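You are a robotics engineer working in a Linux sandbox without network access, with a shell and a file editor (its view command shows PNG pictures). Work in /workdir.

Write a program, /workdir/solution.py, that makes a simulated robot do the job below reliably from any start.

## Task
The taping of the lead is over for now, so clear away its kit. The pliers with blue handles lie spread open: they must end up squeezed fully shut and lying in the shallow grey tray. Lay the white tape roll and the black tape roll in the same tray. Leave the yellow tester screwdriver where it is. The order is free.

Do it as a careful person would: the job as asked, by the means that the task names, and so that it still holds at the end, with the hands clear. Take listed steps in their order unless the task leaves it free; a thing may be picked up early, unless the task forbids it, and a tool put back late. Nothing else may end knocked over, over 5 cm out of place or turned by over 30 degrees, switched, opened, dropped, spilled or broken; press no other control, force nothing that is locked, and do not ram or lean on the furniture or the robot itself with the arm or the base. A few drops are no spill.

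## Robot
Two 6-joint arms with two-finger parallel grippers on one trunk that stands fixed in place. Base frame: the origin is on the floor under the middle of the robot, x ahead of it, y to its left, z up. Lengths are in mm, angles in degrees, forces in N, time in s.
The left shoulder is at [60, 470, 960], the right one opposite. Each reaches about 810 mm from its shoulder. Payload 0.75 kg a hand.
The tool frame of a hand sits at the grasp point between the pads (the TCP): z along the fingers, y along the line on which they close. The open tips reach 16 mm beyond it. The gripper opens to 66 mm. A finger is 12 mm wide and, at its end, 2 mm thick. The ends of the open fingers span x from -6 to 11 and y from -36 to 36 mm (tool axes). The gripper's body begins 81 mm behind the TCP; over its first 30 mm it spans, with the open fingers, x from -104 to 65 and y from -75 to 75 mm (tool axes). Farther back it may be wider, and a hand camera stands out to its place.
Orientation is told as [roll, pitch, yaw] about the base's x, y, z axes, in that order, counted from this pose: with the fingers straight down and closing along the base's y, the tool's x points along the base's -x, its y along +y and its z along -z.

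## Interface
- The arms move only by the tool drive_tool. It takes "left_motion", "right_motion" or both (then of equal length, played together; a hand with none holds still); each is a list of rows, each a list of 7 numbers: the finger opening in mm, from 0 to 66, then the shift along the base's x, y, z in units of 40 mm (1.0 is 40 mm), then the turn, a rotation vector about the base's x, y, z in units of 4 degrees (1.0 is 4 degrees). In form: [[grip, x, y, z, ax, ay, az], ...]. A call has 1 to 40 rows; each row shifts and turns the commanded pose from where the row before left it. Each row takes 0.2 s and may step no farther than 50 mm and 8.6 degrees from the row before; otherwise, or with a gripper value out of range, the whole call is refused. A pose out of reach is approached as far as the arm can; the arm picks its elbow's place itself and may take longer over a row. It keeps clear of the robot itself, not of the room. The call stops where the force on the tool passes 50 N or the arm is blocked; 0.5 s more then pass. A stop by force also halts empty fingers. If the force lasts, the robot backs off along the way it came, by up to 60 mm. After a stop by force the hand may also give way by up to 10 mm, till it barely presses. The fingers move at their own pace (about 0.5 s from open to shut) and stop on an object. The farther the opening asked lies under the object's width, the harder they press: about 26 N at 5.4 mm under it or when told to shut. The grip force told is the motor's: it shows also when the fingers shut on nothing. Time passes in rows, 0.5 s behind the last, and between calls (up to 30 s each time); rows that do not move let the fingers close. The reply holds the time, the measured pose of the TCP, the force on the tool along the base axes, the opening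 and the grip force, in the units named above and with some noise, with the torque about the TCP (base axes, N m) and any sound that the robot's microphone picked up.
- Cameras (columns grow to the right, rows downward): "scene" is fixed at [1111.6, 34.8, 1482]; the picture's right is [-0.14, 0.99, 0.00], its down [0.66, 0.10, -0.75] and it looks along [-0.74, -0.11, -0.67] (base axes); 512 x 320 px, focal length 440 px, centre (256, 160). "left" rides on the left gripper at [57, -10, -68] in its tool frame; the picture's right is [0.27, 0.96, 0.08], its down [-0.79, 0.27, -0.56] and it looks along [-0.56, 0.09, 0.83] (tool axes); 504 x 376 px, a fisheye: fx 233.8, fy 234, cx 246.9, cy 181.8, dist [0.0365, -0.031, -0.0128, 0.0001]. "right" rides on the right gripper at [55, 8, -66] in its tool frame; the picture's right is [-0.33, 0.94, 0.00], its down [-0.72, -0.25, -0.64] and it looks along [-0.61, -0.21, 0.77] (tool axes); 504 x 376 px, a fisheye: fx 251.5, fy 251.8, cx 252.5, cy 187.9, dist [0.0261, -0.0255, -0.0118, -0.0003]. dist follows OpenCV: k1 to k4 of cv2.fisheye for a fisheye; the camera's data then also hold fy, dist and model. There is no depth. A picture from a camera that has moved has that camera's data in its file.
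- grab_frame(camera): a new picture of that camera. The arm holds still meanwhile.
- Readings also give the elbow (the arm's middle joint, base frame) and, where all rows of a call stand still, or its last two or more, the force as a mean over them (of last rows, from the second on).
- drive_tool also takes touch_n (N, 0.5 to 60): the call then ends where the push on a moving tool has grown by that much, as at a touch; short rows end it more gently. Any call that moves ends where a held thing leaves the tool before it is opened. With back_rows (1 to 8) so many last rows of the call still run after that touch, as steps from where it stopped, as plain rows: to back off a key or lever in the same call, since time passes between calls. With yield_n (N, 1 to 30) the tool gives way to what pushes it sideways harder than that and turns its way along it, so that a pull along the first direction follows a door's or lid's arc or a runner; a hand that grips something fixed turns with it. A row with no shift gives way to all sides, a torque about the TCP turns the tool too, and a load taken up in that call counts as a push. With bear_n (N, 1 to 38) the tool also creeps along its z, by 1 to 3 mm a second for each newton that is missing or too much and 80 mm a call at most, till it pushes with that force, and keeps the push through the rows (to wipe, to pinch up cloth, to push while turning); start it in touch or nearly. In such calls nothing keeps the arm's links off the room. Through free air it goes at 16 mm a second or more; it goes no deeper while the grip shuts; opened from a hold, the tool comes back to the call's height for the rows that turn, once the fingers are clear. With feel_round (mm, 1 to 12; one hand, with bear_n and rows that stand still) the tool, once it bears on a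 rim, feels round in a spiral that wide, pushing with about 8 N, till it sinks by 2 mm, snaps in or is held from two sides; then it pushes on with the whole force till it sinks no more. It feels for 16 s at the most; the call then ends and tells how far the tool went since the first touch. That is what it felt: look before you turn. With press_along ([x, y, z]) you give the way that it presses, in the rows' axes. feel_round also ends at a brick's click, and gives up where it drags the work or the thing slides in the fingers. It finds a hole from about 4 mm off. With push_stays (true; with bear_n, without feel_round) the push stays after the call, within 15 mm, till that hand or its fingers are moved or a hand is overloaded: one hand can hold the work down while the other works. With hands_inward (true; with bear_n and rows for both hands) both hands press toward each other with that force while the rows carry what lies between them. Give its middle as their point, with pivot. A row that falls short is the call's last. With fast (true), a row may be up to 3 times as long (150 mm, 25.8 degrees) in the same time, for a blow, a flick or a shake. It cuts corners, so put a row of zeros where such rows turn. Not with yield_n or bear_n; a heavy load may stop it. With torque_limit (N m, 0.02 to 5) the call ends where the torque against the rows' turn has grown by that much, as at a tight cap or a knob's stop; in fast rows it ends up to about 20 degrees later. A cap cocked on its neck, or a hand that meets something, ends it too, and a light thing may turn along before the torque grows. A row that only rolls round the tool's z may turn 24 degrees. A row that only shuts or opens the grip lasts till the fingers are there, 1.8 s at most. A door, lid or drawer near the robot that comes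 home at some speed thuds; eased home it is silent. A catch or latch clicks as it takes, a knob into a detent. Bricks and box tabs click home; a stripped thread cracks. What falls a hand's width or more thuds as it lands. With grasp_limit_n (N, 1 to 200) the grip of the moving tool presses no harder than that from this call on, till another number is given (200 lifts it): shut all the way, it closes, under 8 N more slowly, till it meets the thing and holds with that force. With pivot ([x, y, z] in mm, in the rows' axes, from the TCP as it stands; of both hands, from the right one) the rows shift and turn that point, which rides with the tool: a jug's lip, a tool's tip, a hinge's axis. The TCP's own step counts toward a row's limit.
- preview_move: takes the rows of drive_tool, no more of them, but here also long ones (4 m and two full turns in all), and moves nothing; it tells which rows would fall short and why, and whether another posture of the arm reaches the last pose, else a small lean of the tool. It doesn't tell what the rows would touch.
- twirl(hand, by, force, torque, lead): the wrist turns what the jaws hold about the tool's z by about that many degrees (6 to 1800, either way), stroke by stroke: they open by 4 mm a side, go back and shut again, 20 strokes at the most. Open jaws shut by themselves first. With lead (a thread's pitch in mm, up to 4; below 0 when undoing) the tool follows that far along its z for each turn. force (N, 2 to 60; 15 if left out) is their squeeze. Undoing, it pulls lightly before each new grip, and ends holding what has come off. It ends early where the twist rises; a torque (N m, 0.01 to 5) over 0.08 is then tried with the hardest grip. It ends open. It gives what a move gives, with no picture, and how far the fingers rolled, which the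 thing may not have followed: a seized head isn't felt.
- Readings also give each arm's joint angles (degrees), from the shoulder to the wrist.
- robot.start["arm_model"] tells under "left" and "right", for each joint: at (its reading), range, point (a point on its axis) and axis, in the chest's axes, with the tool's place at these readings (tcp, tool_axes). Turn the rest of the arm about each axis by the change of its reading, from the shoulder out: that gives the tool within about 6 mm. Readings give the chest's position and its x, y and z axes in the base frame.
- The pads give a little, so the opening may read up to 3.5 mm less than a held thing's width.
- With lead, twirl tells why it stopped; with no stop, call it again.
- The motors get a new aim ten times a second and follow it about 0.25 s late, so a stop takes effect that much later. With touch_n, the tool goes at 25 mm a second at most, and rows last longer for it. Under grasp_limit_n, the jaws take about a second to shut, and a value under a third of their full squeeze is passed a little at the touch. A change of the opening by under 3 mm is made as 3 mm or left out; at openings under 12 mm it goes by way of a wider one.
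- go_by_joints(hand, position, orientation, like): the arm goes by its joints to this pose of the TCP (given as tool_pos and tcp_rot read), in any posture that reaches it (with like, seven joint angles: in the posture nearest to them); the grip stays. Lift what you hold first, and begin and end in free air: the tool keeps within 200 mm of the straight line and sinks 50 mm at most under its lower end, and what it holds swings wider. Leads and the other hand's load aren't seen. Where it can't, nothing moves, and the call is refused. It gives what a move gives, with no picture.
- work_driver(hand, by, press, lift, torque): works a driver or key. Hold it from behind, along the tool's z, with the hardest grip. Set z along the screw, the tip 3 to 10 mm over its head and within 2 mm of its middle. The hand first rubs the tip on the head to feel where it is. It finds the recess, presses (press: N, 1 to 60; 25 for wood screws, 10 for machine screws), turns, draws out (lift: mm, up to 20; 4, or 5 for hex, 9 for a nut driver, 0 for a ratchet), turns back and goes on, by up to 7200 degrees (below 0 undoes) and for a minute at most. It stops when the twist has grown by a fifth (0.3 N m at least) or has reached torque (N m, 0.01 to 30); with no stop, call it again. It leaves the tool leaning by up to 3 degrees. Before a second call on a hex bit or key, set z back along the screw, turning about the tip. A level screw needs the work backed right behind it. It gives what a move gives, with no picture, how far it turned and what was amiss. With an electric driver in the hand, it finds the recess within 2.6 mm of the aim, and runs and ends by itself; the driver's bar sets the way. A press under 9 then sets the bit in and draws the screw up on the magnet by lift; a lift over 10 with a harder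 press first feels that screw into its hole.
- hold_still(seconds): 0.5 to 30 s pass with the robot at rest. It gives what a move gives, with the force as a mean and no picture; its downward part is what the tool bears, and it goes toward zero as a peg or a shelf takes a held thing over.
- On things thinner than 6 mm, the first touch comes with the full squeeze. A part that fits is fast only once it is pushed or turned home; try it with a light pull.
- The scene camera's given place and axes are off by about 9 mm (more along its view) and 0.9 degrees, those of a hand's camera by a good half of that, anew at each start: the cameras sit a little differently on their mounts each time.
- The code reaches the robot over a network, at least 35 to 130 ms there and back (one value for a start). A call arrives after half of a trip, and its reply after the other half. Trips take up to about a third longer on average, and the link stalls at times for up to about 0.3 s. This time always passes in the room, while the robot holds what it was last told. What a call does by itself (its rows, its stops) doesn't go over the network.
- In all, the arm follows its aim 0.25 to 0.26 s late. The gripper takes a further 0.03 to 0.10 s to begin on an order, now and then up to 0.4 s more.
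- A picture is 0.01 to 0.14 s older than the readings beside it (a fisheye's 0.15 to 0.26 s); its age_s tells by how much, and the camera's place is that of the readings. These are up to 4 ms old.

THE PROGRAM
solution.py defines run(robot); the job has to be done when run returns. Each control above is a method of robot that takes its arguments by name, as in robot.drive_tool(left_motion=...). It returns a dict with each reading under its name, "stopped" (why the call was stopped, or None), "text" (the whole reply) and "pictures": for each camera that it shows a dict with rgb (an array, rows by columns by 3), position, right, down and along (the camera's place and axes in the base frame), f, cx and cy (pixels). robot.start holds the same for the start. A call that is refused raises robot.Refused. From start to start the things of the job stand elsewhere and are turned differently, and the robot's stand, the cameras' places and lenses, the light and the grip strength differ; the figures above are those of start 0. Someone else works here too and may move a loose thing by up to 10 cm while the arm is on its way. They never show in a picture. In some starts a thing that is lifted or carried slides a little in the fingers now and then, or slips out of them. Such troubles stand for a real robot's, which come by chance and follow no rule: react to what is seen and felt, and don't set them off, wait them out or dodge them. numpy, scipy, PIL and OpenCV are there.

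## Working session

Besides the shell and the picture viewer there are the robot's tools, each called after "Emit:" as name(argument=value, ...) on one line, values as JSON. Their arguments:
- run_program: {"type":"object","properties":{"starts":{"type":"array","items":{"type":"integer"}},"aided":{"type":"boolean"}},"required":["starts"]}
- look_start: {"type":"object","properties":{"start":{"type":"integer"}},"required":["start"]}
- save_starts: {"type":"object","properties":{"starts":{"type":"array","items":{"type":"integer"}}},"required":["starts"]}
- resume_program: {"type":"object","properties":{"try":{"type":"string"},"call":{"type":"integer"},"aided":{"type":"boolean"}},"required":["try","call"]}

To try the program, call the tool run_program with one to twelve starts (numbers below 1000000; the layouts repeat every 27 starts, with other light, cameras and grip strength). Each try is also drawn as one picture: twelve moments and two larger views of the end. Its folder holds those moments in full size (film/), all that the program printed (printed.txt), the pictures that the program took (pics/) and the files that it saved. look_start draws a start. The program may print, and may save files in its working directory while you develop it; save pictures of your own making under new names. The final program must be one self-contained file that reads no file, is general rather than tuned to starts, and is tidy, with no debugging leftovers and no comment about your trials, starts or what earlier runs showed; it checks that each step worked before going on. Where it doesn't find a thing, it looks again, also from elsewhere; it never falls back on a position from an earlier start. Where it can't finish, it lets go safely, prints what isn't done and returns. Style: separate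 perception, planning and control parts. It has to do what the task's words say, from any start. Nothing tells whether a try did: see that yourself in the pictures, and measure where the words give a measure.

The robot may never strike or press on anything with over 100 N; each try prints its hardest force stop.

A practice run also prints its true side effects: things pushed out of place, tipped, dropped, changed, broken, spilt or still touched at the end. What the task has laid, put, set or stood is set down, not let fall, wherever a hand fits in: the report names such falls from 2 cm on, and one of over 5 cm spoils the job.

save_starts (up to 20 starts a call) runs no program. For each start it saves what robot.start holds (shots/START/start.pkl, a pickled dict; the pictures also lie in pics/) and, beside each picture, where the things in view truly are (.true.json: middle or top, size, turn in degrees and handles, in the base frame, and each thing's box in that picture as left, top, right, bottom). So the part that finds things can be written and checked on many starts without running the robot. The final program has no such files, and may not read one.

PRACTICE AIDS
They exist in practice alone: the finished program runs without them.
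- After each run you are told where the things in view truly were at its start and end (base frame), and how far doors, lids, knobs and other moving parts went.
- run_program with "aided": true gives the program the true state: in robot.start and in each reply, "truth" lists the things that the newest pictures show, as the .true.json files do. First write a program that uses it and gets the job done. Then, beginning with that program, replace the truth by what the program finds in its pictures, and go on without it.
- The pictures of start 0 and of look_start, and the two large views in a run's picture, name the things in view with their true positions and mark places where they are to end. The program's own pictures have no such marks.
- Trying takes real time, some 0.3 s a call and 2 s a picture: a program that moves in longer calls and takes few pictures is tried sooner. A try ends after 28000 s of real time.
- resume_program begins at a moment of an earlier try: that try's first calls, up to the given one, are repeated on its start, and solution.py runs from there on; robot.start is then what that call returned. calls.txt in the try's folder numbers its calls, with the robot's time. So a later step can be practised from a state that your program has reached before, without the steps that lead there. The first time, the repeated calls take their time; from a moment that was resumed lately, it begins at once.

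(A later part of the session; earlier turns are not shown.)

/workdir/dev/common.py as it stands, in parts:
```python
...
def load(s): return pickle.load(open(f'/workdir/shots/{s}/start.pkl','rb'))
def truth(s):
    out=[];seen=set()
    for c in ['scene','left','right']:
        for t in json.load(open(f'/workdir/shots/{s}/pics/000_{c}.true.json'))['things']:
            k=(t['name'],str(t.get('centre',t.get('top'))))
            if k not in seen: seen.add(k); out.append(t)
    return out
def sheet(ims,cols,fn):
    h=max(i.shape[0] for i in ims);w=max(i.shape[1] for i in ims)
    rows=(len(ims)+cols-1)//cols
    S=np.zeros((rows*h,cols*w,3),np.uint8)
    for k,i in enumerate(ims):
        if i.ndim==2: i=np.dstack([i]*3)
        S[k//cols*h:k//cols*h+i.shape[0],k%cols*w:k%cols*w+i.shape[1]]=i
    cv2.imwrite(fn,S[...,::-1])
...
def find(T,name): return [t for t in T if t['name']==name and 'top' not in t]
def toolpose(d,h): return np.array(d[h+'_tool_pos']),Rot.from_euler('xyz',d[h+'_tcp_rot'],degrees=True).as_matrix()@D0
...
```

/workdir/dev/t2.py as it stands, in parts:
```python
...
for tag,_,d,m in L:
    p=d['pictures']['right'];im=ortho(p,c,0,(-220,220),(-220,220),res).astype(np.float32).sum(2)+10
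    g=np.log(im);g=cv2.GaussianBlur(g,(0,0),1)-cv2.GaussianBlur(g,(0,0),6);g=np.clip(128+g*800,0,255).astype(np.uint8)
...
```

View /workdir/out/h.png

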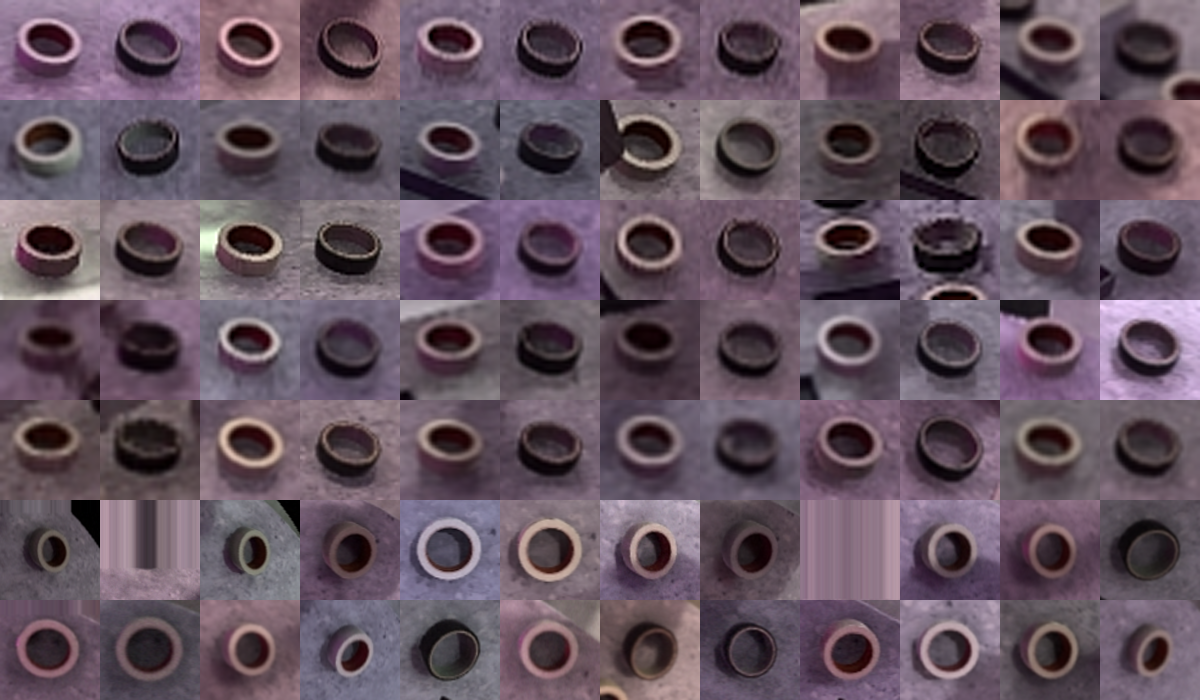

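View /workdir/out/f.png

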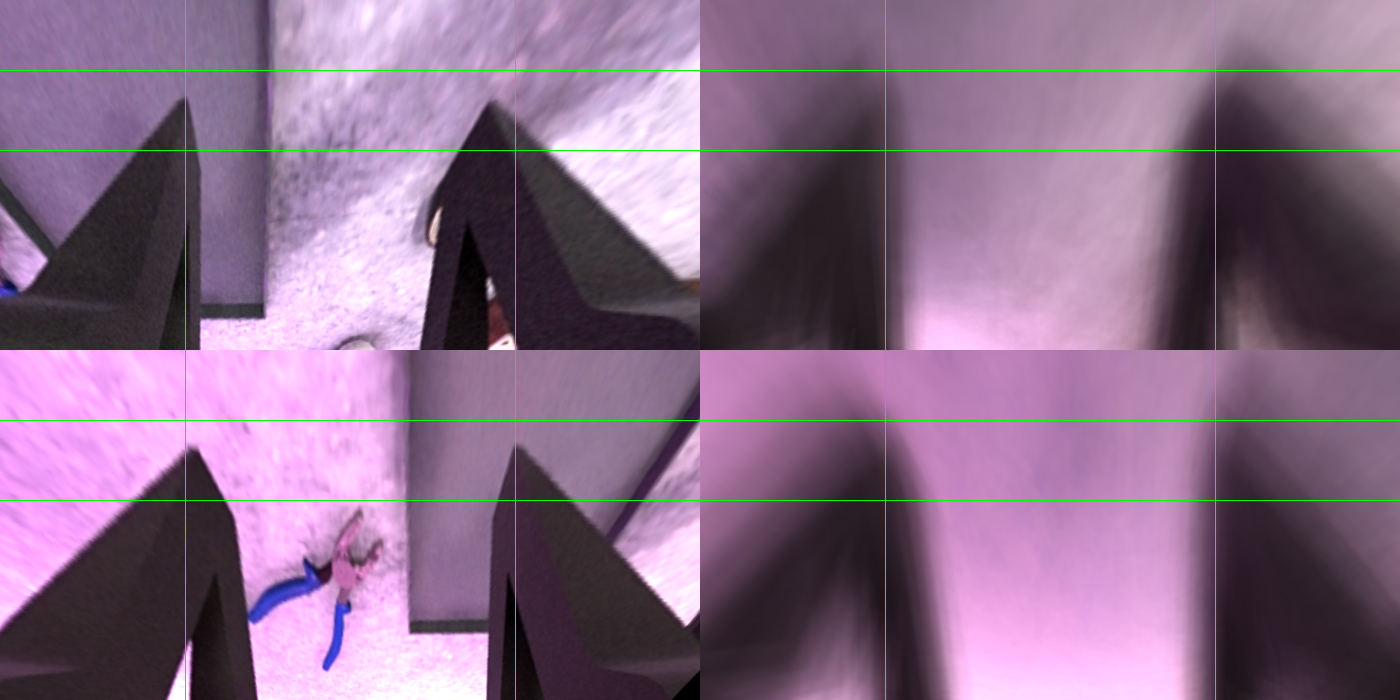

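```bash
mkdir -p /workdir/src; cd /workdir/src; cat > a_head.py <<'E'
"""Clear away the taping kit: squeeze the pliers shut, lay them and both tape rolls in the tray.

The file has four parts: perception (pictures to things), planning (things to hand poses),
control (hand poses to robot calls) and the job that ties them together.
Lengths are in mm, angles in degrees, forces in N, all in the base frame unless told otherwise.
"""
from dataclasses import dataclass, replace
from itertools import combinations, product

import cv2
import numpy as np
from scipy import ndimage
from scipy.optimize import least_squares
from scipy.spatial import cKDTree
from scipy.spatial.transform import Rotation

HANDS = ("left", "right")
UP = np.array([0.0, 0.0, 1.0])
FINGERS_DOWN = np.diag([-1.0, 1.0, -1.0])
FULL_OPENING = 66.0
TIP_REACH = 16.0


def turn(axis, angle):
    """Rotation matrix (or a stack of them) about the axis 'x', 'y' or 'z'."""
    angle = np.radians(angle)
    i = "xyz".index(axis)
    j, k = (i + 1) % 3, (i + 2) % 3
    matrix = np.zeros(np.shape(angle) + (3, 3))
    matrix[..., i, i] = 1.0
    matrix[..., j, j] = matrix[..., k, k] = np.cos(angle)
    matrix[..., k, j] = np.sin(angle)
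    matrix[..., j, k] = -np.sin(angle)
    return matrix


def from_rotvec(vector):
    return Rotation.from_rotvec(vector, degrees=True).as_matrix()


def to_rotvec(matrix):
    return Rotation.from_matrix(matrix).as_rotvec(degrees=True)


def wrap(angle, period=360.0):
    return (angle + period / 2) % period - period / 2


def length(vector):
    return np.linalg.norm(vector, axis=-1)


def bearing(vector):
    return np.degrees(np.arctan2(vector[..., 1], vector[..., 0]))


def heading(angle):
    """Level unit vector (x, y) at this bearing."""
    return np.stack([np.cos(np.radians(angle)), np.sin(np.radians(angle))], axis=-1)


def at_height(xy, z):
    xy = np.asarray(xy, float)[..., :2]
    return np.concatenate([xy, np.broadcast_to(z, xy.shape[:-1])[..., None]], axis=-1)


E
cat > b_view.py <<'E'
# ======================================================================================
# Perception
# ======================================================================================

LENS_LIMIT = 1.0    # radians off its axis to which a fisheye's picture is usable


class View:
    """A picture, the camera that took it, and a mask of the pixels that the robot leaves clear."""

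    def __init__(self, picture):
        self.position = np.array(picture["position"], float)
        self.axes = np.array([picture[name] for name in ("right", "down", "along")], float)
        self.focal = np.array([picture["f"], picture.get("fy", picture["f"])], float)
        self.centre = np.array([picture["cx"], picture["cy"]], float)
        self.dist = picture["dist"] if picture.get("model") == "fisheye" else None
        rgb = cv2.GaussianBlur(np.asarray(picture["rgb"], np.float32), (0, 0), 0.6)
        self.light = np.log(rgb.mean(axis=2) + 10.0)
        self.blue = (rgb[..., 2] - rgb[..., :2].max(axis=2)) / (rgb[..., 2] + 15.0)
        self.clear = np.ones(self.light.shape, np.float32)
        if self.dist is not None:
            rows, columns = np.indices(self.light.shape)
            off_axis = length((np.stack([columns, rows], axis=-1) - self.centre) / self.focal)
            self.clear[off_axis > LENS_LIMIT] = 0.0

    def project(self, points):
        local = (points - self.position) @ self.axes.T
        if self.dist is None:
            gain = 1.0 / np.maximum(local[..., 2], 1.0)
        else:
            aside = length(local[..., :2]) + 1e-9
            angle = np.arctan2(aside, local[..., 2])
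            square = np.minimum(angle, 1.2) ** 2
            gain = angle * np.polyval([*self.dist[::-1], 1.0], square) / aside
        return local[..., :2] * gain[..., None] * self.focal + self.centre

    def pixel_size(self, point):
        """Width that one pixel covers at this point."""
        return length(point - self.position) / self.focal[0]

    def sees(self, points):
        return sample(self.clear, self.project(points)) > 0.99

    def hide_hull(self, points):
        pixels = np.clip(self.project(points), -2000, 2000).astype(np.int32)
        cv2.fillConvexPoly(self.clear, cv2.convexHull(pixels), 0.0)

    def hide_balls(self, centres, radius):
        for centre in centres:
            depth = (centre - self.position) @ self.axes[2]
            if depth > radius:
                pixel = np.clip(self.project(centre), -5000, 5000).astype(int)
                cv2.circle(self.clear, pixel.tolist(), int(radius * self.focal[0] / depth), 0.0, -1)


def sample(image, pixels):
    """The image's values at sub-pixel places; 0 outside it."""
    places = np.reshape(pixels, (-1, 2))[:, ::-1].T
    return ndimage.map_coordinates(image, places, order=1).reshape(np.shape(pixels)[:-1])


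def level_grid(middle, reach, step, z):
    """A square of points on a level plane; columns run along x and rows along y."""
    ticks = np.arange(-reach, reach + step / 2, step)
    return at_height(np.stack(np.meshgrid(middle[0] + ticks, middle[1] + ticks), axis=-1), z)


def strokes(start, end, count):
    """Short pieces of an edge, as pairs of points. Its dark side lies to the left of its way."""
    shares = (np.arange(count)[:, None] + np.array([0.5, 0.6])) / count
    return np.asarray(start) + shares[..., None] * (np.asarray(end) - np.asarray(start))


def seek_edges(view, pieces, search):
    """For each piece: the image normal, the nearby dark-to-light edge, its strength, if in sight."""
    pixels = view.project(pieces)
    way = pixels[:, 1] - pixels[:, 0]
    normal = np.stack([-way[:, 1], way[:, 0]], axis=-1) / (length(way)[:, None] + 1e-9)
    offsets = np.arange(-search - 1.5, search + 1.6, 0.5)
    line = pixels[:, :1] + offsets[:, None] * normal[:, None]
    light, clear = sample(view.light, line), sample(view.clear, line) > 0.99
    rise = (light[:, 6:] + light[:, 4:-2] - light[:, 2:-4] - light[:, :-6]) / 2
    rise *= clear[:, 6:] & clear[:, :-6]
    offsets = offsets[3:-3]
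    best = np.argmax(rise * (1.0 - 0.5 * (offsets / search) ** 2), axis=1)
    edge = pixels[:, 0] + offsets[best, None] * normal
    return normal, edge, rise[np.arange(len(best)), best], clear[:, clear.shape[1] // 2]


def fit_outline(view, outline, start, spread, searches):
    """Fit the values of outline(values) to the picture's edges.

    Returns the values, the share of the outline in sight and how much of that lies on an edge.
    """
    start = np.asarray(start, float)
    values = start
    for search in searches:
        normal, edge, strength, _ = seek_edges(view, outline(values), search)
        weight = np.clip((strength - 0.05) / 0.2, 0.0, 1.0)

        def misfit(trial):
            miss = np.sum((view.project(outline(trial)[:, 0]) - edge) * normal, axis=1)
            slack = max(0.7, search / 4)
            return np.r_[weight * slack * np.arctan(miss / slack), (trial - start) / spread]

        values = least_squares(misfit, values, x_scale=spread, max_nfev=12).x
    _, _, strength, in_sight = seek_edges(view, outline(values), 1.5)
    return values, in_sight.mean(), np.sum(in_sight & (strength > 0.12)) / max(in_sight.sum(), 1)


# ---- The hand's own fingers -----------------------------------------------------------

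# A finger's outline as its camera sees it: tool x, distance outward from the pad, tool z.
FINGER_OUTLINE = np.array([[11.0, 25.0, -16.0], [6.0, 2.0, 16.0], [6.0, 0.0, 16.0],
                           [-6.0, 0.0, 16.0], [-11.0, 0.0, -16.0]])
# A finger's sections, a little generous: tool z, half width along x, thickness.
FINGER_SECTIONS = np.array([[16.0, 6.0, 3.0], [6.0, 8.0, 10.0], [-4.0, 10.0, 17.0],
                            [-14.0, 11.0, 24.0], [-28.0, 14.0, 36.0], [-45.0, 18.0, 42.0],
                            [-70.0, 22.0, 42.0]])


def finger_corners(opening, side, margin=0.0):
    """Points on the four long edges of one finger, in the tool frame."""
    return np.array([[along * (half + margin), side * (opening / 2 + out), z + margin]
                     for z, half, thickness in FINGER_SECTIONS
                     for along in (-1, 1) for out in (-margin, thickness + margin)])


def finger_strokes(opening):
    pieces = []
    for side in (-1, 1):
        corners = (FINGER_OUTLINE + [0.0, opening / 2, 0.0]) * [1, side, 1]
        for first, count in ((0, 14), (2, 6), (3, 12)):
            pieces.append(strokes(*corners[first:first + 2][::side], count))
    return np.concatenate(pieces)


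class HandView(View):
    """A hand camera's picture, with the tool pose that was read beside it."""

    def __init__(self, picture, tcp, rotation, opening):
        super().__init__(picture)
        self.tcp, self.read_rotation, self.opening = tcp, rotation, opening
        self.rotation = rotation
        self.seat = (self.position - tcp) @ rotation
        self.seat_axes = self.axes @ rotation
        self.features = None

    def set_pose(self, mount, skew, shift=0.0):
        """Correct the camera's seat on the tool by mount and the tool's orientation by skew."""
        self.rotation = from_rotvec(skew) @ self.read_rotation
        self.position = self.tcp + shift + self.rotation @ (self.seat + mount)
        self.axes = self.seat_axes @ self.rotation.T

    def hide_fingers(self):
        for side in (-1, 1):
            self.hide_hull(self.tcp + finger_corners(self.opening, side, 1.5) @ self.rotation.T)


def measure_mount(view):
    """How far a hand camera sits from its told place, by its view of the fingers; with a score."""
    pieces = finger_strokes(view.opening)

    def outline(mount):
        return view.tcp + (pieces - mount) @ view.rotation.T

    fits = [fit_outline(view, outline, [x, y, 0.0], np.full(3, 6.0), (16, 10, 5, 3))
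            for x, y in ((0, 0), (-5, -5), (-5, 5), (5, -5), (5, 5))]
    mount, _, score = max(fits, key=lambda fit: fit[2])
    return mount, score


E
cd ../dev; cat > build.sh <<'E'
#!/bin/sh
cat /workdir/src/*.py > /workdir/dev/sol.py
E
chmod +x build.sh; ./build.sh; cat > t3.py <<'E'
from common import *
import sol
from sol import *
V=[]
for s in range(100):
  d=load(s)
  for h in HANDS: V.append(HandView(d['pictures'][h],*toolpose(d,h),d[h+'_width']));V[-1].rgb=d['pictures'][h]['rgb']
lim=[]
for v in V[:60]:
    r,c=np.indices(v.light.shape);o=length((np.stack([c,r],-1)-v.centre)/v.focal)
    pr=[np.percentile(v.rgb.max(2)[(o>t)&(o<t+.01)],95) if ((o>t)&(o<t+.01)).any() else 0 for t in np.arange(.85,1.3,.01)]
    lim.append((.85+.01*np.argmax(np.array(pr)<.5*pr[0]),v.focal[0]))
print(np.array(sorted(lim))[::6].T)
for it in range(4):
    F=[measure_mount(v) for v in V];M=np.array([f[0] for f in F]);S=np.array([f[1] for f in F]);ok=S>np.percentile(S,40)
    print(np.percentile(S,[5,20,50,80]),M[ok].mean(0),M[ok].std(0))
    E=[(v,m,*seek_edges(v,v.tcp+(finger_strokes(v.opening)-m)@v.rotation.T,5)) for v,m,o in zip(V,M,ok) if o]
    O=sol.FINGER_OUTLINE.copy();idx=[(0,0),(0,1),(1,1),(2,0),(3,0),(4,0),(4,1),(2,2),(3,2)]
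    def res(v,m,n,e,st,x):
        sol.FINGER_OUTLINE=O.copy()
        for i,xx in zip(idx,x): sol.FINGER_OUTLINE[i]+=xx
        return ((v.project(v.tcp+(finger_strokes(v.opening)[:,0]-m)@v.rotation.T)-e)*n).sum(1)*(st>.2)
    n=len(idx);rows=[];b=[]
    for k,(v,m,nn,e,st,_) in enumerate(E):
        r=res(v,m,nn,e,st,np.zeros(n));w=1/np.sqrt(1+r**2);J=np.zeros((len(r)+3,n+3*len(E)))
        for i in range(n):J[:-3,i]=(res(v,m,nn,e,st,np.eye(n)[i]*.1)-r)/.1*w
        for i in range(3):J[:-3,n+3*k+i]=(res(v,m+np.eye(3)[i]*.1,nn,e,st,np.zeros(n))-r)/.1*w;J[-3+i,n+3*k+i]=.3
        rows.append(J);b.append(np.r_[r*w,m*.3])
    rows.append(np.eye(n,n+3*len(E))*.5);b.append(np.zeros(n))
    x=np.linalg.lstsq(np.vstack(rows),-np.concatenate(b),rcond=None)[0][:n];res(*E[0][:5],x);print(np.concatenate(b).std(),sol.FINGER_OUTLINE.round(1).tolist())
print(M[3],M[9])
ims=[]
for i in list(np.argsort(S)[[0,5,12,25]])+[0,1,2,3]:
    v=V[i];v.set_pose(M[i],np.zeros(3));v.hide_fingers();im=v.rgb.copy();im[v.clear==0,1]+=40
    for p in v.project(v.tcp+finger_strokes(v.opening)[:,0]@v.rotation.T): cv2.circle(im,p.round().astype(int).tolist(),1,(255,255,0),-1)
    cv2.putText(im,'%.2f'%S[i],(5,20),0,.7,(255,255,0),2);ims.append(im)
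sheet(ims,4,'../out/h.png')
E
python3 t3.py
```

```text
[[  1.01   1.06   1.07   1.08   1.08   1.09   1.09   1.1    1.11   1.12]
 [256.1  245.   250.7  235.   248.4  232.2  245.7  231.   241.2  240.2 ]]
[0.75 0.78 0.82 0.86] [-4.7   0.26  5.44] [4.32 3.03 4.86]
0.7546763679289389 [[12.5, 16.3, -16.0], [6.0, 2.5, 16.0], [6.0, 0.0, 14.9], [-3.7, 0.0, 10.9], [-12.8, 2.4, -16.0]]
[0.94 0.97 0.98 1.  ] [-2.2   0.44 -1.16] [4.55 3.31 4.66]
0.5100731352979411 [[12.5, 16.5, -16.0], [6.0, 2.9, 16.0], [5.7, 0.0, 15.7], [-3.3, 0.0, 13.2], [-14.0, 3.0, -16.0]]
[0.94 0.97 0.98 1.  ] [-2.1   0.35 -0.91] [4.53 3.08 4.73]
0.4729206212052904 [[12.5, 16.7, -16.0], [6.0, 3.0, 16.0], [5.7, 0.0, 15.8], [-3.1, 0.0, 14.7], [-14.3, 3.1, -16.0]]
[0.94 0.97 0.98 1.  ] [-2.17  0.57 -0.66] [4.48 3.02 4.5 ]
0.4473972106880994 [[12.5, 16.7, -16.0], [6.0, 3.1, 16.0], [5.7, 0.0, 15.7], [-3.0, 0.0, 15.4], [-14.5, 3.2, -16.0]]
[-4.1   4.72  1.81] [ 2.43 -0.56  1.63]
```

View /workdir/out/h.png

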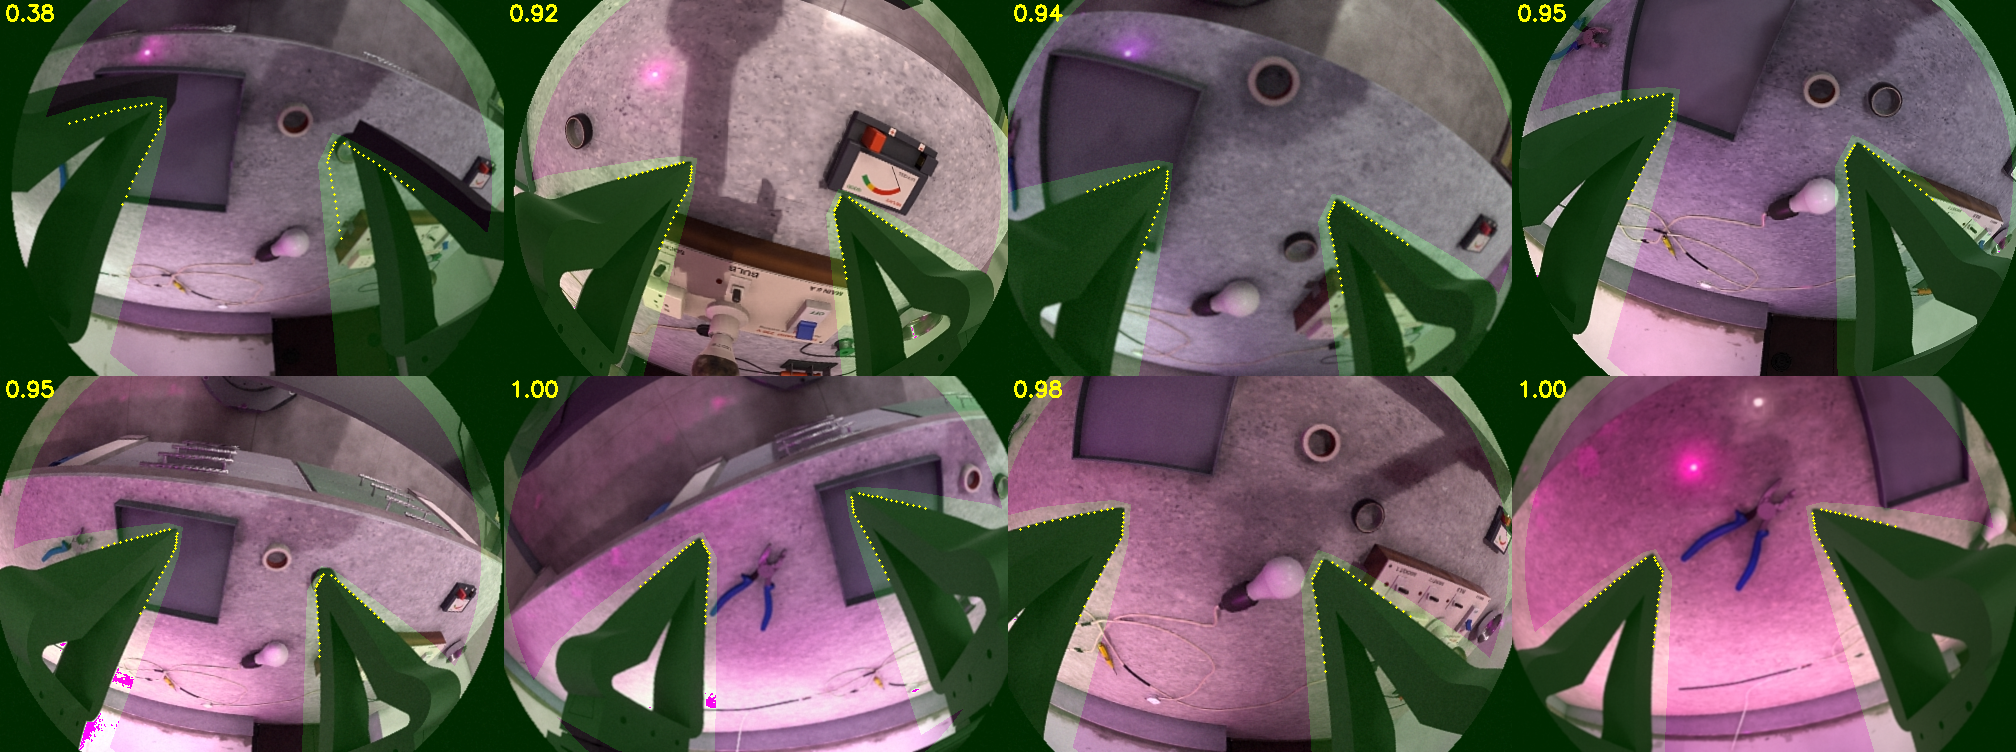

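```bash
cd /workdir/src; python3 - <<'E'
import re
s=open('b_view.py').read()
a=s.index("FINGER_OUTLINE = ");b=s.index("def finger_strokes")
s=s[:a]+'''FINGER_OUTLINE = np.array([[14.5, 16.7, -16.0], [8.0, 3.1, 16.2], [7.7, 0.0, 16.0],
                           [-1.0, 0.0, 15.7], [-12.5, 3.2, -16.0]])
# A finger's cross sections: tool z, half width along x, thickness.
FINGER_SECTIONS = np.array([[16.0, 6.0, 3.0], [8.0, 7.5, 7.0], [0.0, 9.0, 10.5], [-8.0, 11.0, 14.0],
                            [-18.0, 13.5, 19.0], [-30.0, 16.0, 28.0], [-42.0, 19.0, 42.0],
                            [-70.0, 22.0, 42.0]])
PAD_MIDDLE = 2.5    # tool x of the pads' middle line


def finger_corners(opening, side, margin=0.0):
    """Points on the four long edges of one finger, in the tool frame."""
    return np.array([[PAD_MIDDLE + along * (half + margin), side * (opening / 2 + out), z + margin]
                     for z, half, thickness in FINGER_SECTIONS
                     for along in (-1, 1) for out in (-margin, thickness + margin)])


'''+s[b:]
s=s.replace("for x, y in ((0, 0), (-5, -5), (-5, 5), (5, -5), (5, 5))]","for x, y in product((0, -7, 7, -14, 14), (0, -7, 7))]")
s=s.replace("LENS_LIMIT = 1.0 ","LENS_LIMIT = 1.02")
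open('b_view.py','w').write(s)
E
cat > d_things.py <<'E'
# ---- The things. Each model has a usual size, and a scale that is measured. -----------

@dataclass(frozen=True)
class Tray:
    middle: np.ndarray          # of its underside
    yaw: float                  # bearing of its long sides
    size: np.ndarray            # outer length and width
    score: float = 0.0
    in_sight: float = 0.0

    USUAL_SIZE = np.array([243.0, 203.0])
    WALL = 3.0

    @property
    def height(self):
        return 0.05 * self.size.sum()

    @property
    def floor(self):
        return self.middle[2] + self.WALL

    def corners(self, inset=0.0, height=0.0):
        signs = np.array([[1, -1], [1, 1], [-1, 1], [-1, -1]])
        return self.middle + at_height(signs * (self.size / 2 - inset), height) @ turn("z", self.yaw).T

    def room(self, points):
        """How far points lie within the walls; negative for those outside."""
        local = (points - self.middle) @ turn("z", self.yaw)
        return np.min(self.size / 2 - self.WALL - np.abs(local[..., :2]), axis=-1)

    def outline(self, eye):
        """Both edges of the four dark bands that the walls make for a camera at eye."""
        outer = [self.corners(0.0, 0.0), self.corners(0.0, self.height)]
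        inner = [self.corners(self.WALL, self.WALL), self.corners(self.WALL, self.height)]
        outside, inside = [], []
        for side in range(4):
            ends = [side, (side + 1) % 4]
            faces_eye = int(heading(self.yaw + 90 * side) @ (eye - outer[0][side])[:2] > 0)
            outside.append(strokes(*outer[1 - faces_eye][ends], 24))
            inside.append(strokes(*inner[faces_eye][ends[::-1]], 16)[3:-3])
        return np.concatenate(outside + inside)


@dataclass(frozen=True)
class Roll:
    name: str
    middle: np.ndarray          # of its underside
    radius: float
    score: float = 0.0

    USUAL_RADIUS = 24.5
    # Radii of the hole and of the core as shares of the roll's; then the log brightness, against
    # the ground, of the tape's face, the core's face, the inner wall, the hole and the outer wall.
    LOOKS = {"white roll": (0.69, 0.72, (0.35, -0.3, -1.1, -0.35, 0.0)),
             "black roll": (0.80, 0.88, (-1.0, -0.1, -0.75, -0.2, -1.2))}

    @property
    def height(self):
        return 0.71 * self.radius

    def render(self, eye, points, blur):
        """The log brightness that a camera at eye sees in the direction of each point."""
        hole, core, (tape_face, core_face, inner, ground, outer) = self.LOOKS[self.name]
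        rays = (points - eye) / (points[..., 2:] - eye[2])
        top, foot = ((eye + rays * (self.middle[2] + height - eye[2]) - self.middle)[..., :2]
                     for height in (self.height, 0.0))
        way = foot - top
        share = np.clip(-np.sum(top * way, axis=-1) / (np.sum(way * way, axis=-1) + 1e-9), 0, 1)

        def within(offsets, part):
            return 0.5 + 0.5 * np.tanh((part * self.radius - length(offsets)) / blur)

        shade = outer * within(top + share[..., None] * way, 1.0)
        shade += (tape_face - shade) * within(top, 1.0)
        shade += (core_face - shade) * within(top, core)
        return shade + (inner + (ground - inner) * within(foot, hole) - shade) * within(top, hole)


def ball_chain(knots, count):
    """Evenly spaced balls (x, y, radius) through the given ones."""
    knots = np.array(knots, float)
    run = np.r_[0.0, np.cumsum(length(np.diff(knots[:, :2], axis=0)))]
    return np.stack([np.interp(np.linspace(0, run[-1], count), run, knot) for knot in knots.T], axis=1)


@dataclass(frozen=True)
class Pliers:
    middle: np.ndarray          # under the place where the handles are gripped
    yaw: float                  # bearing from the jaws to the handles
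    scale: float
    spread: float               # angle by which they stand open
    score: float = 0.0

    name = "pliers"
    # The shut pliers as balls: distance behind the pivot, distance off the middle line, radius.
    HANDLE = np.vstack([ball_chain([[33, 7.5, 6.0], [42, 8.5, 6.3], [60, 12.5, 6.5], [80, 16.5, 6.6],
                                    [100, 18.5, 6.6], [125, 18.5, 6.3], [148, 17.0, 5.5]], 30),
                        ball_chain([[33, 11.0, 5.0], [33, 20.0, 2.0]], 4)])
    HEAD = ball_chain([[-44, 0, 6], [-20, 0, 13], [0, 0, 14], [25, 0, 11]], 7)
    GRIP = 49.0
    USUAL_HEIGHT = 15.0

    @property
    def height(self):
        return self.USUAL_HEIGHT * self.scale

    def balls(self, with_head=False):
        """Centres and radii of the balls that make up the blue handles, or the whole pliers."""
        half = self.HANDLE @ turn("z", self.spread / 2).T
        balls = np.vstack([half, half * [1, -1, 1]] + ([self.HEAD] if with_head else []))
        local = at_height((balls[:, :2] - [self.GRIP, 0.0]) * self.scale, self.height / 2)
        return self.middle + local @ turn("z", self.yaw).T, balls[:, 2] * self.scale

    def render(self, eye, points, blur):
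        """1 where a camera at eye sees a handle in the direction of a point, else 0."""
        return render_balls(*self.balls(), eye, points, blur)


def render_balls(centres, radii, eye, points, blur):
    rays = (points - eye) / length(points - eye)[..., None]
    offsets = centres - eye
    misses = np.sqrt(np.maximum(np.sum(offsets ** 2, axis=1) - (rays @ offsets.T) ** 2, 0.0))
    return 0.5 + 0.5 * np.tanh(np.max(radii - misses, axis=-1) / blur)


def peaks(scores, count, apart, least):
    """Indices of the highest local maxima of a map."""
    found = np.argwhere((scores == ndimage.maximum_filter(scores, apart)) & (scores > least))
    return [tuple(index) for index in sorted(found, key=lambda index: -scores[tuple(index)])[:count]]


def match_template(image, template):
    """Correlation of a square template centred on each cell of the image."""
    pad = len(template) // 2
    padded = np.pad(image, pad, mode="edge").astype(np.float32)
    return cv2.matchTemplate(padded, template.astype(np.float32), cv2.TM_CCOEFF_NORMED)


def top_view(view, channel, grid):
    """A channel as it looks on the grid, and where that is in sight; the rest is filled smoothly."""
    pixels = view.project(grid)
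    values, seen = sample(channel, pixels), sample(view.clear, pixels) > 0.99
    weight = ndimage.gaussian_filter(seen.astype(float), 12) + 1e-4
    usual = np.median(values[seen]) if seen.any() else 0.0
    fill = (ndimage.gaussian_filter(values * seen, 12) + 1e-4 * usual) / weight
    return np.where(seen, values, fill), seen


def fit_rendering(render, seen, start, spread):
    """Fit the values of render(values) to what is seen; returns them and the correlation."""
    def standard(values):
        values = values - values.mean()
        return values / (length(values) + 1e-6)

    start, goal = np.asarray(start, float), standard(seen)
    steps = least_squares(lambda trial: np.r_[standard(render(start + trial * spread)) - goal, 0.02 * trial],
                          np.zeros(len(start)), max_nfev=20, ftol=1e-4).x
    values = start + steps * spread
    return values, float(standard(render(values)) @ goal)


def fit_tray(view, tray, resize=False, slack=25.0):
    """The tray near where it is thought to be."""
    def model(values):
        return Tray(at_height(values[:2], tray.middle[2]), values[2], values[3:])

    widest = np.clip(slack / view.pixel_size(tray.middle), 5.0, 40.0)
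    values, in_sight, score = fit_outline(
        view, lambda values: model(values).outline(view.position),
        [*tray.middle[:2], tray.yaw, *tray.size], np.array([15, 15, 8] + [20 if resize else 0.05] * 2),
        np.round(np.geomspace(widest, 2.0, 5)))
    return replace(model(values), score=score, in_sight=in_sight)


def find_tray(view, near, reach, size=None):
    """Search the level of near for a dark rectangle with walls; None if there is none."""
    step = 4.0
    grid = level_grid(near, reach + 170, step, near[2] + 11)
    light, seen = top_view(view, view.light, grid)
    slopes = [ndimage.gaussian_filter(light, 1.0, order) * ndimage.binary_erosion(seen, iterations=2)
              for order in ((0, 1), (1, 0))]
    usual = Tray.USUAL_SIZE if size is None else size
    guesses = []
    for yaw in range(0, 180, 4):
        spin = cv2.getRotationMatrix2D(((len(grid) - 1) / 2,) * 2, yaw, 1.0)
        total, halves = 0.0, []
        for axis in (0, 1):
            across, along = (np.tensordot(heading(yaw + 90 * k), slopes, 1) for k in (axis, axis + 1))
            edges = np.sign(across) * np.clip(np.abs(across) - 2 * np.abs(along), 0, 0.08) / 0.08
            edges = cv2.warpAffine(edges.astype(np.float32), spin, edges.shape)
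            edges = ndimage.uniform_filter1d(edges, int(0.8 * usual[1 - axis] / step), axis=axis)
            tried = np.arange(int(0.42 * usual[axis] / step), int(0.64 * usual[axis] / step))
            pairs = np.array([np.roll(edges, -half, 1 - axis) - np.roll(edges, half, 1 - axis)
                              for half in tried])
            total = total + pairs.max(axis=0)
            halves.append(tried[pairs.argmax(axis=0)])
        for row, column in peaks(total, 2, 15, 1.0):
            cell = cv2.invertAffineTransform(spin) @ [column, row, 1.0]
            seen_size = 2 * step * np.array([half[row, column] for half in halves]) - 10.0
            guesses.append(Tray(at_height(grid[0, 0, :2] + step * cell, near[2]), yaw,
                                seen_size if size is None else size, total[row, column]))
    guesses.sort(key=lambda guess: -guess.score)
    fits = [fit_tray(view, guess, resize=size is None) for guess in guesses[:8]]
    fits = [fit for fit in fits if fit.score > 0.6 and fit.in_sight > 0.4
            and np.all(np.abs(fit.size / Tray.USUAL_SIZE - 1) < 0.25)]
    return max(fits, key=lambda fit: fit.score * fit.in_sight ** 0.5, default=None)


def fit_roll(view, roll, resize=True):
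    """The roll near where it is thought to be; its score is 0 if too little of it is in sight."""
    def model(values):
        return Roll(roll.name, at_height(values[:2], roll.middle[2]), values[2])

    values, score = [*roll.middle[:2], roll.radius], 0.0
    for blur in np.maximum([2.5, 0.7], view.pixel_size(roll.middle)):
        middle = model(values).middle + UP * roll.height / 2
        grid = level_grid(middle, 1.6 * values[2], 1.0, middle[2])
        points = grid[length(grid - middle) < 1.6 * values[2]]
        in_sight = view.sees(points)
        if in_sight.mean() < 0.5:
            return replace(roll, score=0.0)
        points = points[in_sight]
        values, score = fit_rendering(lambda trial: model(trial).render(view.position, points, blur),
                                      sample(view.light, view.project(points)), values,
                                      np.array([5.0, 5.0, 1.5 if resize else 0.01]))
    return replace(model(values), score=score)


def find_rolls(view, name, near, reach):
    """All that looks like the named roll on the level of near, the best first."""
    step, half = 2.0, 19
    usual = Roll(name, near, Roll.USUAL_RADIUS)
    grid = level_grid(near, reach + half * step, step, near[2] + usual.height / 2)
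    light, seen = top_view(view, view.light, grid)
    scores = np.zeros(light.shape)
    tile = int(np.clip(0.2 * (view.position[2] - near[2]) / step, 10, 60))
    for row, column in product(range(half, len(grid) - half, tile), repeat=2):
        rows, columns = (slice(first, min(first + tile, len(grid) - half)) for first in (row, column))
        if seen[rows, columns].any():
            middle = grid[rows, columns].mean(axis=(0, 1))
            template = replace(usual, middle=at_height(middle, near[2])).render(
                view.position, level_grid(middle, half * step, step, middle[2]),
                max(2.5, view.pixel_size(middle)))
            patch = light[rows.start - half:rows.stop + half, columns.start - half:columns.stop + half]
            scores[rows, columns] = match_template(patch, template)[half:-half, half:-half]
    variance = ndimage.uniform_filter(light ** 2, 25) - ndimage.uniform_filter(light, 25) ** 2
    fits = [fit_roll(view, replace(usual, middle=at_height(grid[cell], near[2])))
            for cell in peaks(scores * (variance > 0.008), 8, 13, 0.3)]
    fits = [fit for fit in fits if fit.score > 0.5 and abs(fit.radius / Roll.USUAL_RADIUS - 1) < 0.25]
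    return sorted(fits, key=lambda fit: -fit.score)


def blueness(view, points):
    """From 0 for the ground's colour to 1 for the handles', at points around the pliers."""
    blue = sample(view.blue, view.project(points))
    full = max(np.percentile(blue, 92), 0.3)
    none = max(np.percentile(blue, 25), 0.0)
    return np.clip((blue - none) / max(full - none, 0.15), 0.15, 0.85)


def fit_pliers(view, pliers, resize=True):
    """The pliers near where they are thought to be; the score is 0 if too little is in sight."""
    def model(values):
        return Pliers(at_height(values[:2], pliers.middle[2]), *values[2:])

    values, score = [*pliers.middle[:2], pliers.yaw, pliers.scale, pliers.spread], 0.0
    for blur, step in zip(np.maximum([4.0, 0.8], view.pixel_size(pliers.middle)), (3.0, 1.5)):
        centres, _ = model(values).balls()
        grid = level_grid(centres.mean(axis=0), 130, step, centres[0, 2])
        points = grid[(cKDTree(centres).query(grid)[0] < 13 + 3 * blur) & view.sees(grid)]
        if view.sees(centres).mean() < 0.3:
            return replace(pliers, score=0.0)
        values, score = fit_rendering(lambda trial: model(trial).render(view.position, points, blur),
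                                      blueness(view, points), values,
                                      np.array([8.0, 8.0, 6.0, 0.05 if resize else 1e-4, 8.0]))
    return replace(model(values), score=score)


def find_pliers(view, near, reach):
    """Search the level of near for two blue handles, open or shut; None if there are none."""
    step = 3.0
    grid = level_grid(near, reach + 130, step, near[2] + Pliers.USUAL_HEIGHT / 2)
    blue, _ = top_view(view, view.blue, grid)
    blue = np.clip(blue, 0.1, 0.55)
    blue = ndimage.gaussian_filter(blue - ndimage.grey_opening(blue, 15), 1.2)
    enough = ndimage.maximum_filter(blue, 31) > 0.1
    guesses = []
    for yaw, spread in product(range(0, 360, 10), (0.0, 12.0, 25.0)):
        usual = Pliers(at_height(-40 * heading(yaw), 0.0), yaw, 1.0, spread)
        template = usual.render(1e4 * UP, level_grid((0, 0), 96, step, 0.0), 5.0)
        scores = match_template(blue, template) * enough
        cell = np.unravel_index(scores.argmax(), scores.shape)
        guesses.append(replace(usual, middle=at_height(grid[cell] + usual.middle, near[2]), score=scores[cell]))
    guesses.sort(key=lambda guess: -guess.score)
    turned = [guess for guess in guesses if abs(wrap(guess.yaw - guesses[0].yaw)) > 90]
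    fits = [fit_pliers(view, guess) for guess in guesses[:3] + turned[:1] if guess.score > 0.25]
    fits = [fit for fit in fits if fit.score > 0.7 and abs(fit.scale - 1) < 0.25 and -5 < fit.spread < 40]
    return max(fits, key=lambda fit: fit.score, default=None)


E
cd ../dev; ./build.sh; cat > t4.py <<'E'
from common import *
from sol import *
import sys,time
from multiprocessing import Pool
def sceneview(d):
    v=View(d['pictures']['scene'])
    for h in HANDS:
        p,R=toolpose(d,h);sh=np.array([60,470 if h=='left' else -470,960.]);el=np.array(d[h+'_elbow']);w=p-200*R[:,2]
        v.hide_balls(np.linspace(sh,el,12),42);v.hide_balls(np.linspace(el,w,12),42);v.hide_balls(np.linspace(w,p-100*R[:,2],4),50)
        v.hide_hull(p+np.array(list(product((-104,65),(-75,75),(-81,-120))))@R.T)
        for side in (-1,1): v.hide_hull(p+finger_corners(d[h+'_width'],side,5)@R.T)
    return v
def one(s):
    d=load(s);T=truth(s);v=sceneview(d);tr=find(T,'bench tray')[0];z=tr['foot_top_z'][0]
    near=v.position+v.axes[2]*(z-v.position[2])/v.axes[2,2]
    t0=time.time();t=find_tray(v,near,550);t1=time.time();p=find_pliers(v,near,600);t2=time.time()
    o=f'{s} '
    off=np.zeros(2)
    if t: off=t.middle[:2]-tr['centre'][:2];o+=f'T {t.score:.2f} {t.in_sight:.2f} {off.round()} {wrap(t.yaw-tr["yaw"]-90,180):.0f} {(t.size-tr["size"][1::-1]).round()}'
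    else: o+='T NONE'
    P=find(T,'combination pliers');H=find(T,'pliers handle')
    if p and P and H: o+=f' P {p.score:.2f} {(p.middle[:2]-p.GRIP*p.scale*heading(p.yaw)-H[0]["pivot"][:2]-off).round()} {wrap(p.yaw-P[0]["yaw"]-12.5):.0f} {P[0]["size"][0]/p.scale:.0f} {p.spread:.0f}'
    else: o+=' P NONE'
    for n,r in zip(Roll.LOOKS,sorted(find(T,'insulating tape roll'),key=lambda r:r['size'][0])):
        F=find_rolls(v,n,at_height(tr['centre'],z),500)
        g=[f for f in F if length(f.middle[:2]-off-r['centre'][:2])<22];b=[f for f in F if length(f.middle[:2]-off-r['centre'][:2])>=22]
        o+=f' {n[0]} '+(f'{g[0].score:.2f} {2*g[0].radius-r["size"][0]:.0f}' if g else 'NONE')+(f' ({b[0].score:.2f})' if b else '')
    return o+(' %.1f %.1f %.1f'%(t1-t0,t2-t1,time.time()-t2) if s<3 else '')
if __name__=='__main__':
    for o in Pool(2).imap(one,range(int(sys.argv[1]),int(sys.argv[2]))): print(o)
E
export OMP_NUM_THREADS=1 OPENBLAS_NUM_THREADS=1; time python3 t4.py 0 30
```

```text
0 T 0.97 1.00 [-4. -8.] 0 [-7. -8.] P 0.98 [-2.  3.] 0 206 29 w 0.90 -2 (0.65) b 0.88 -7 (0.57) 1.2 1.2 3.0
1 T 0.91 1.00 [18.  5.] -0 [-4. -5.] P 0.97 [-2. -1.] 0 205 29 w 0.92 -2 (0.61) b 0.83 -6 (0.64) 1.3 1.1 2.7
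2 T 1.00 1.00 [-4.  7.] -1 [-2. -5.] P 0.97 [-4.  5.] -1 201 28 w 0.92 -3 (0.70) b 0.90 -7 (0.72) 1.2 1.2 3.0
3 T 0.93 1.00 [-0.  2.] 0 [1. 2.] P 0.98 [-2. -4.] -0 199 29 w 0.92 -2 (0.66) b 0.93 -5 (0.60)
4 T 1.00 1.00 [26.  9.] 0 [-10.  -6.] P 0.98 [-5.  4.] -0 205 29 w 0.88 -4 (0.66) b 0.89 -7 (0.67)
5 T 1.00 1.00 [  0. -14.] 1 [-8. -7.] P 0.98 [-1.  5.] 0 204 29 w 0.83 -6 (0.59) b 0.89 -7 (0.76)
6 T 0.92 1.00 [-30.  10.] -1 [2. 2.] P 0.97 [-8. -4.] 0 204 30 w 0.90 -0 (0.66) b 0.88 -4 (0.69)
7 T 1.00 1.00 [-6. -0.] -0 [-1. -3.] P 0.98 [-1.  0.] 1 201 29 w 0.91 -5 (0.62) b 0.93 -6 (0.76)
8 T 0.92 1.00 [-23.   2.] 0 [-2. -1.] P 0.96 [2. 1.] -0 201 29 w 0.87 -3 (0.60) b 0.92 -6 (0.69)
9 T 0.97 0.85 [-15.   3.] -0 [2. 1.] P 0.96 [-4. -0.] 1 200 31 w NONE (0.59) b 0.87 -5 (0.62)
10 T 0.86 0.96 [-11. -15.] 1 [-7. -4.] P 0.97 [5. 3.] 1 205 29 w 0.92 -3 (0.60) b 0.85 -7 (0.56)
11 T 0.89 0.74 [13.  9.] -1 [-28.   1.] P 0.96 [-15.  -6.] -1 206 30 w 0.77 -3 (0.74) b 0.89 -6 (0.64)
12 T 0.98 1.00 [-10. -13.] -1 [ 1. -2.] P 0.96 [-3. -3.] -0 200 29 w 0.84 -1 (0.61) b 0.91 -6 (0.73)
13 T 0.94 1.00 [-1.  1.] -0 [-2. -2.] P 0.97 [-2. -3.] -0 203 29 w 0.88 1 b 0.94 -4 (0.57)
14 T 0.96 1.00 [-13.   3.] 0 [2. 1.] P 0.98 [-0. -2.] 1 198 28 w 0.90 -3 (0.69) b 0.89 -7 (0.58)
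15 T 1.00 1.00 [4. 0.] 0 [-5. -5.] P 0.97 [-3.  5.] -0 206 29 w 0.89 -3 (0.54) b 0.90 -7 (0.60)
16 T 0.96 0.67 [-13.  -9.] -1 [-45.  -2.] P 0.98 [12.  3.] -0 195 27 w 0.85 -4 (0.63) b 0.93 -5 (0.51)
17 T 1.00 0.73 [-0. -1.] 1 [-0.  0.] P 0.97 [-2. -3.] -0 198 29 w 0.93 -2 (0.57) b 0.92 -4 (0.66)
18 T 1.00 1.00 [-23.  37.] 0 [10.  7.] P 0.97 [  9. -17.] 0 198 30 w NONE (0.88) b 0.90 -8 (0.80)
19 T 0.93 1.00 [16. -5.] 1 [-8. -6.] P 0.97 [-7.  4.] 0 207 29 w 0.92 -5 (0.60) b 0.92 -6 (0.61)
20 T 0.93 1.00 [10. 11.] 0 [-8. -3.] P 0.96 [-3.  0.] 0 202 29 w 0.91 -3 b 0.93 -6 (0.75)
21 T 0.99 1.00 [-25.  13.] 1 [-1.  0.] P 0.97 [5. 1.] 1 205 30 w 0.90 -4 (0.66) b 0.91 -7 (0.74)
22 T 0.91 1.00 [-2. -3.] -1 [-9. -8.] P 0.96 [-2.  9.] -1 205 30 w 0.85 -4 (0.76) b 0.86 -9 (0.60)
23 T 0.98 0.89 [15. 11.] -1 [-10.  -7.] P 0.98 [5. 5.] 0 210 29 w 0.89 -4 (0.64) b 0.89 -7 (0.56)
24 T NONE P 0.96 [ -8. -22.] 1 211 30 w NONE (0.82) b NONE (0.91)
25 T 1.00 1.00 [-12. -14.] -1 [-1. -3.] P 0.92 [-5.  0.] 0 195 29 w 0.91 -3 (0.71) b 0.89 -7 (0.65)
26 T 1.00 1.00 [-13. -15.] 1 [-7. -7.] P 0.98 [ 3. -0.] 2 207 29 w 0.86 -4 (0.74) b 0.91 -7 (0.62)
27 T 1.00 1.00 [-21. -15.] -0 [-0. -6.] P 0.98 [-3.  3.] 0 202 29 w 0.88 -6 (0.66) b 0.88 -8 (0.73)
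28 T 0.98 0.93 [-13. -15.] -1 [2. 2.] P 0.97 [ -4. -12.] -0 202 30 w 0.91 -1 (0.60) b 0.88 -6 (0.52)
29 T 1.00 1.00 [  7. -12.] -1 [-9. -8.] P 0.98 [-4. 10.] -1 208 29 w 0.89 -6 (0.69) b 0.92 -8 (0.76)
real	1m23.643s
user	2m41.185s
sys	0m0.661s
```

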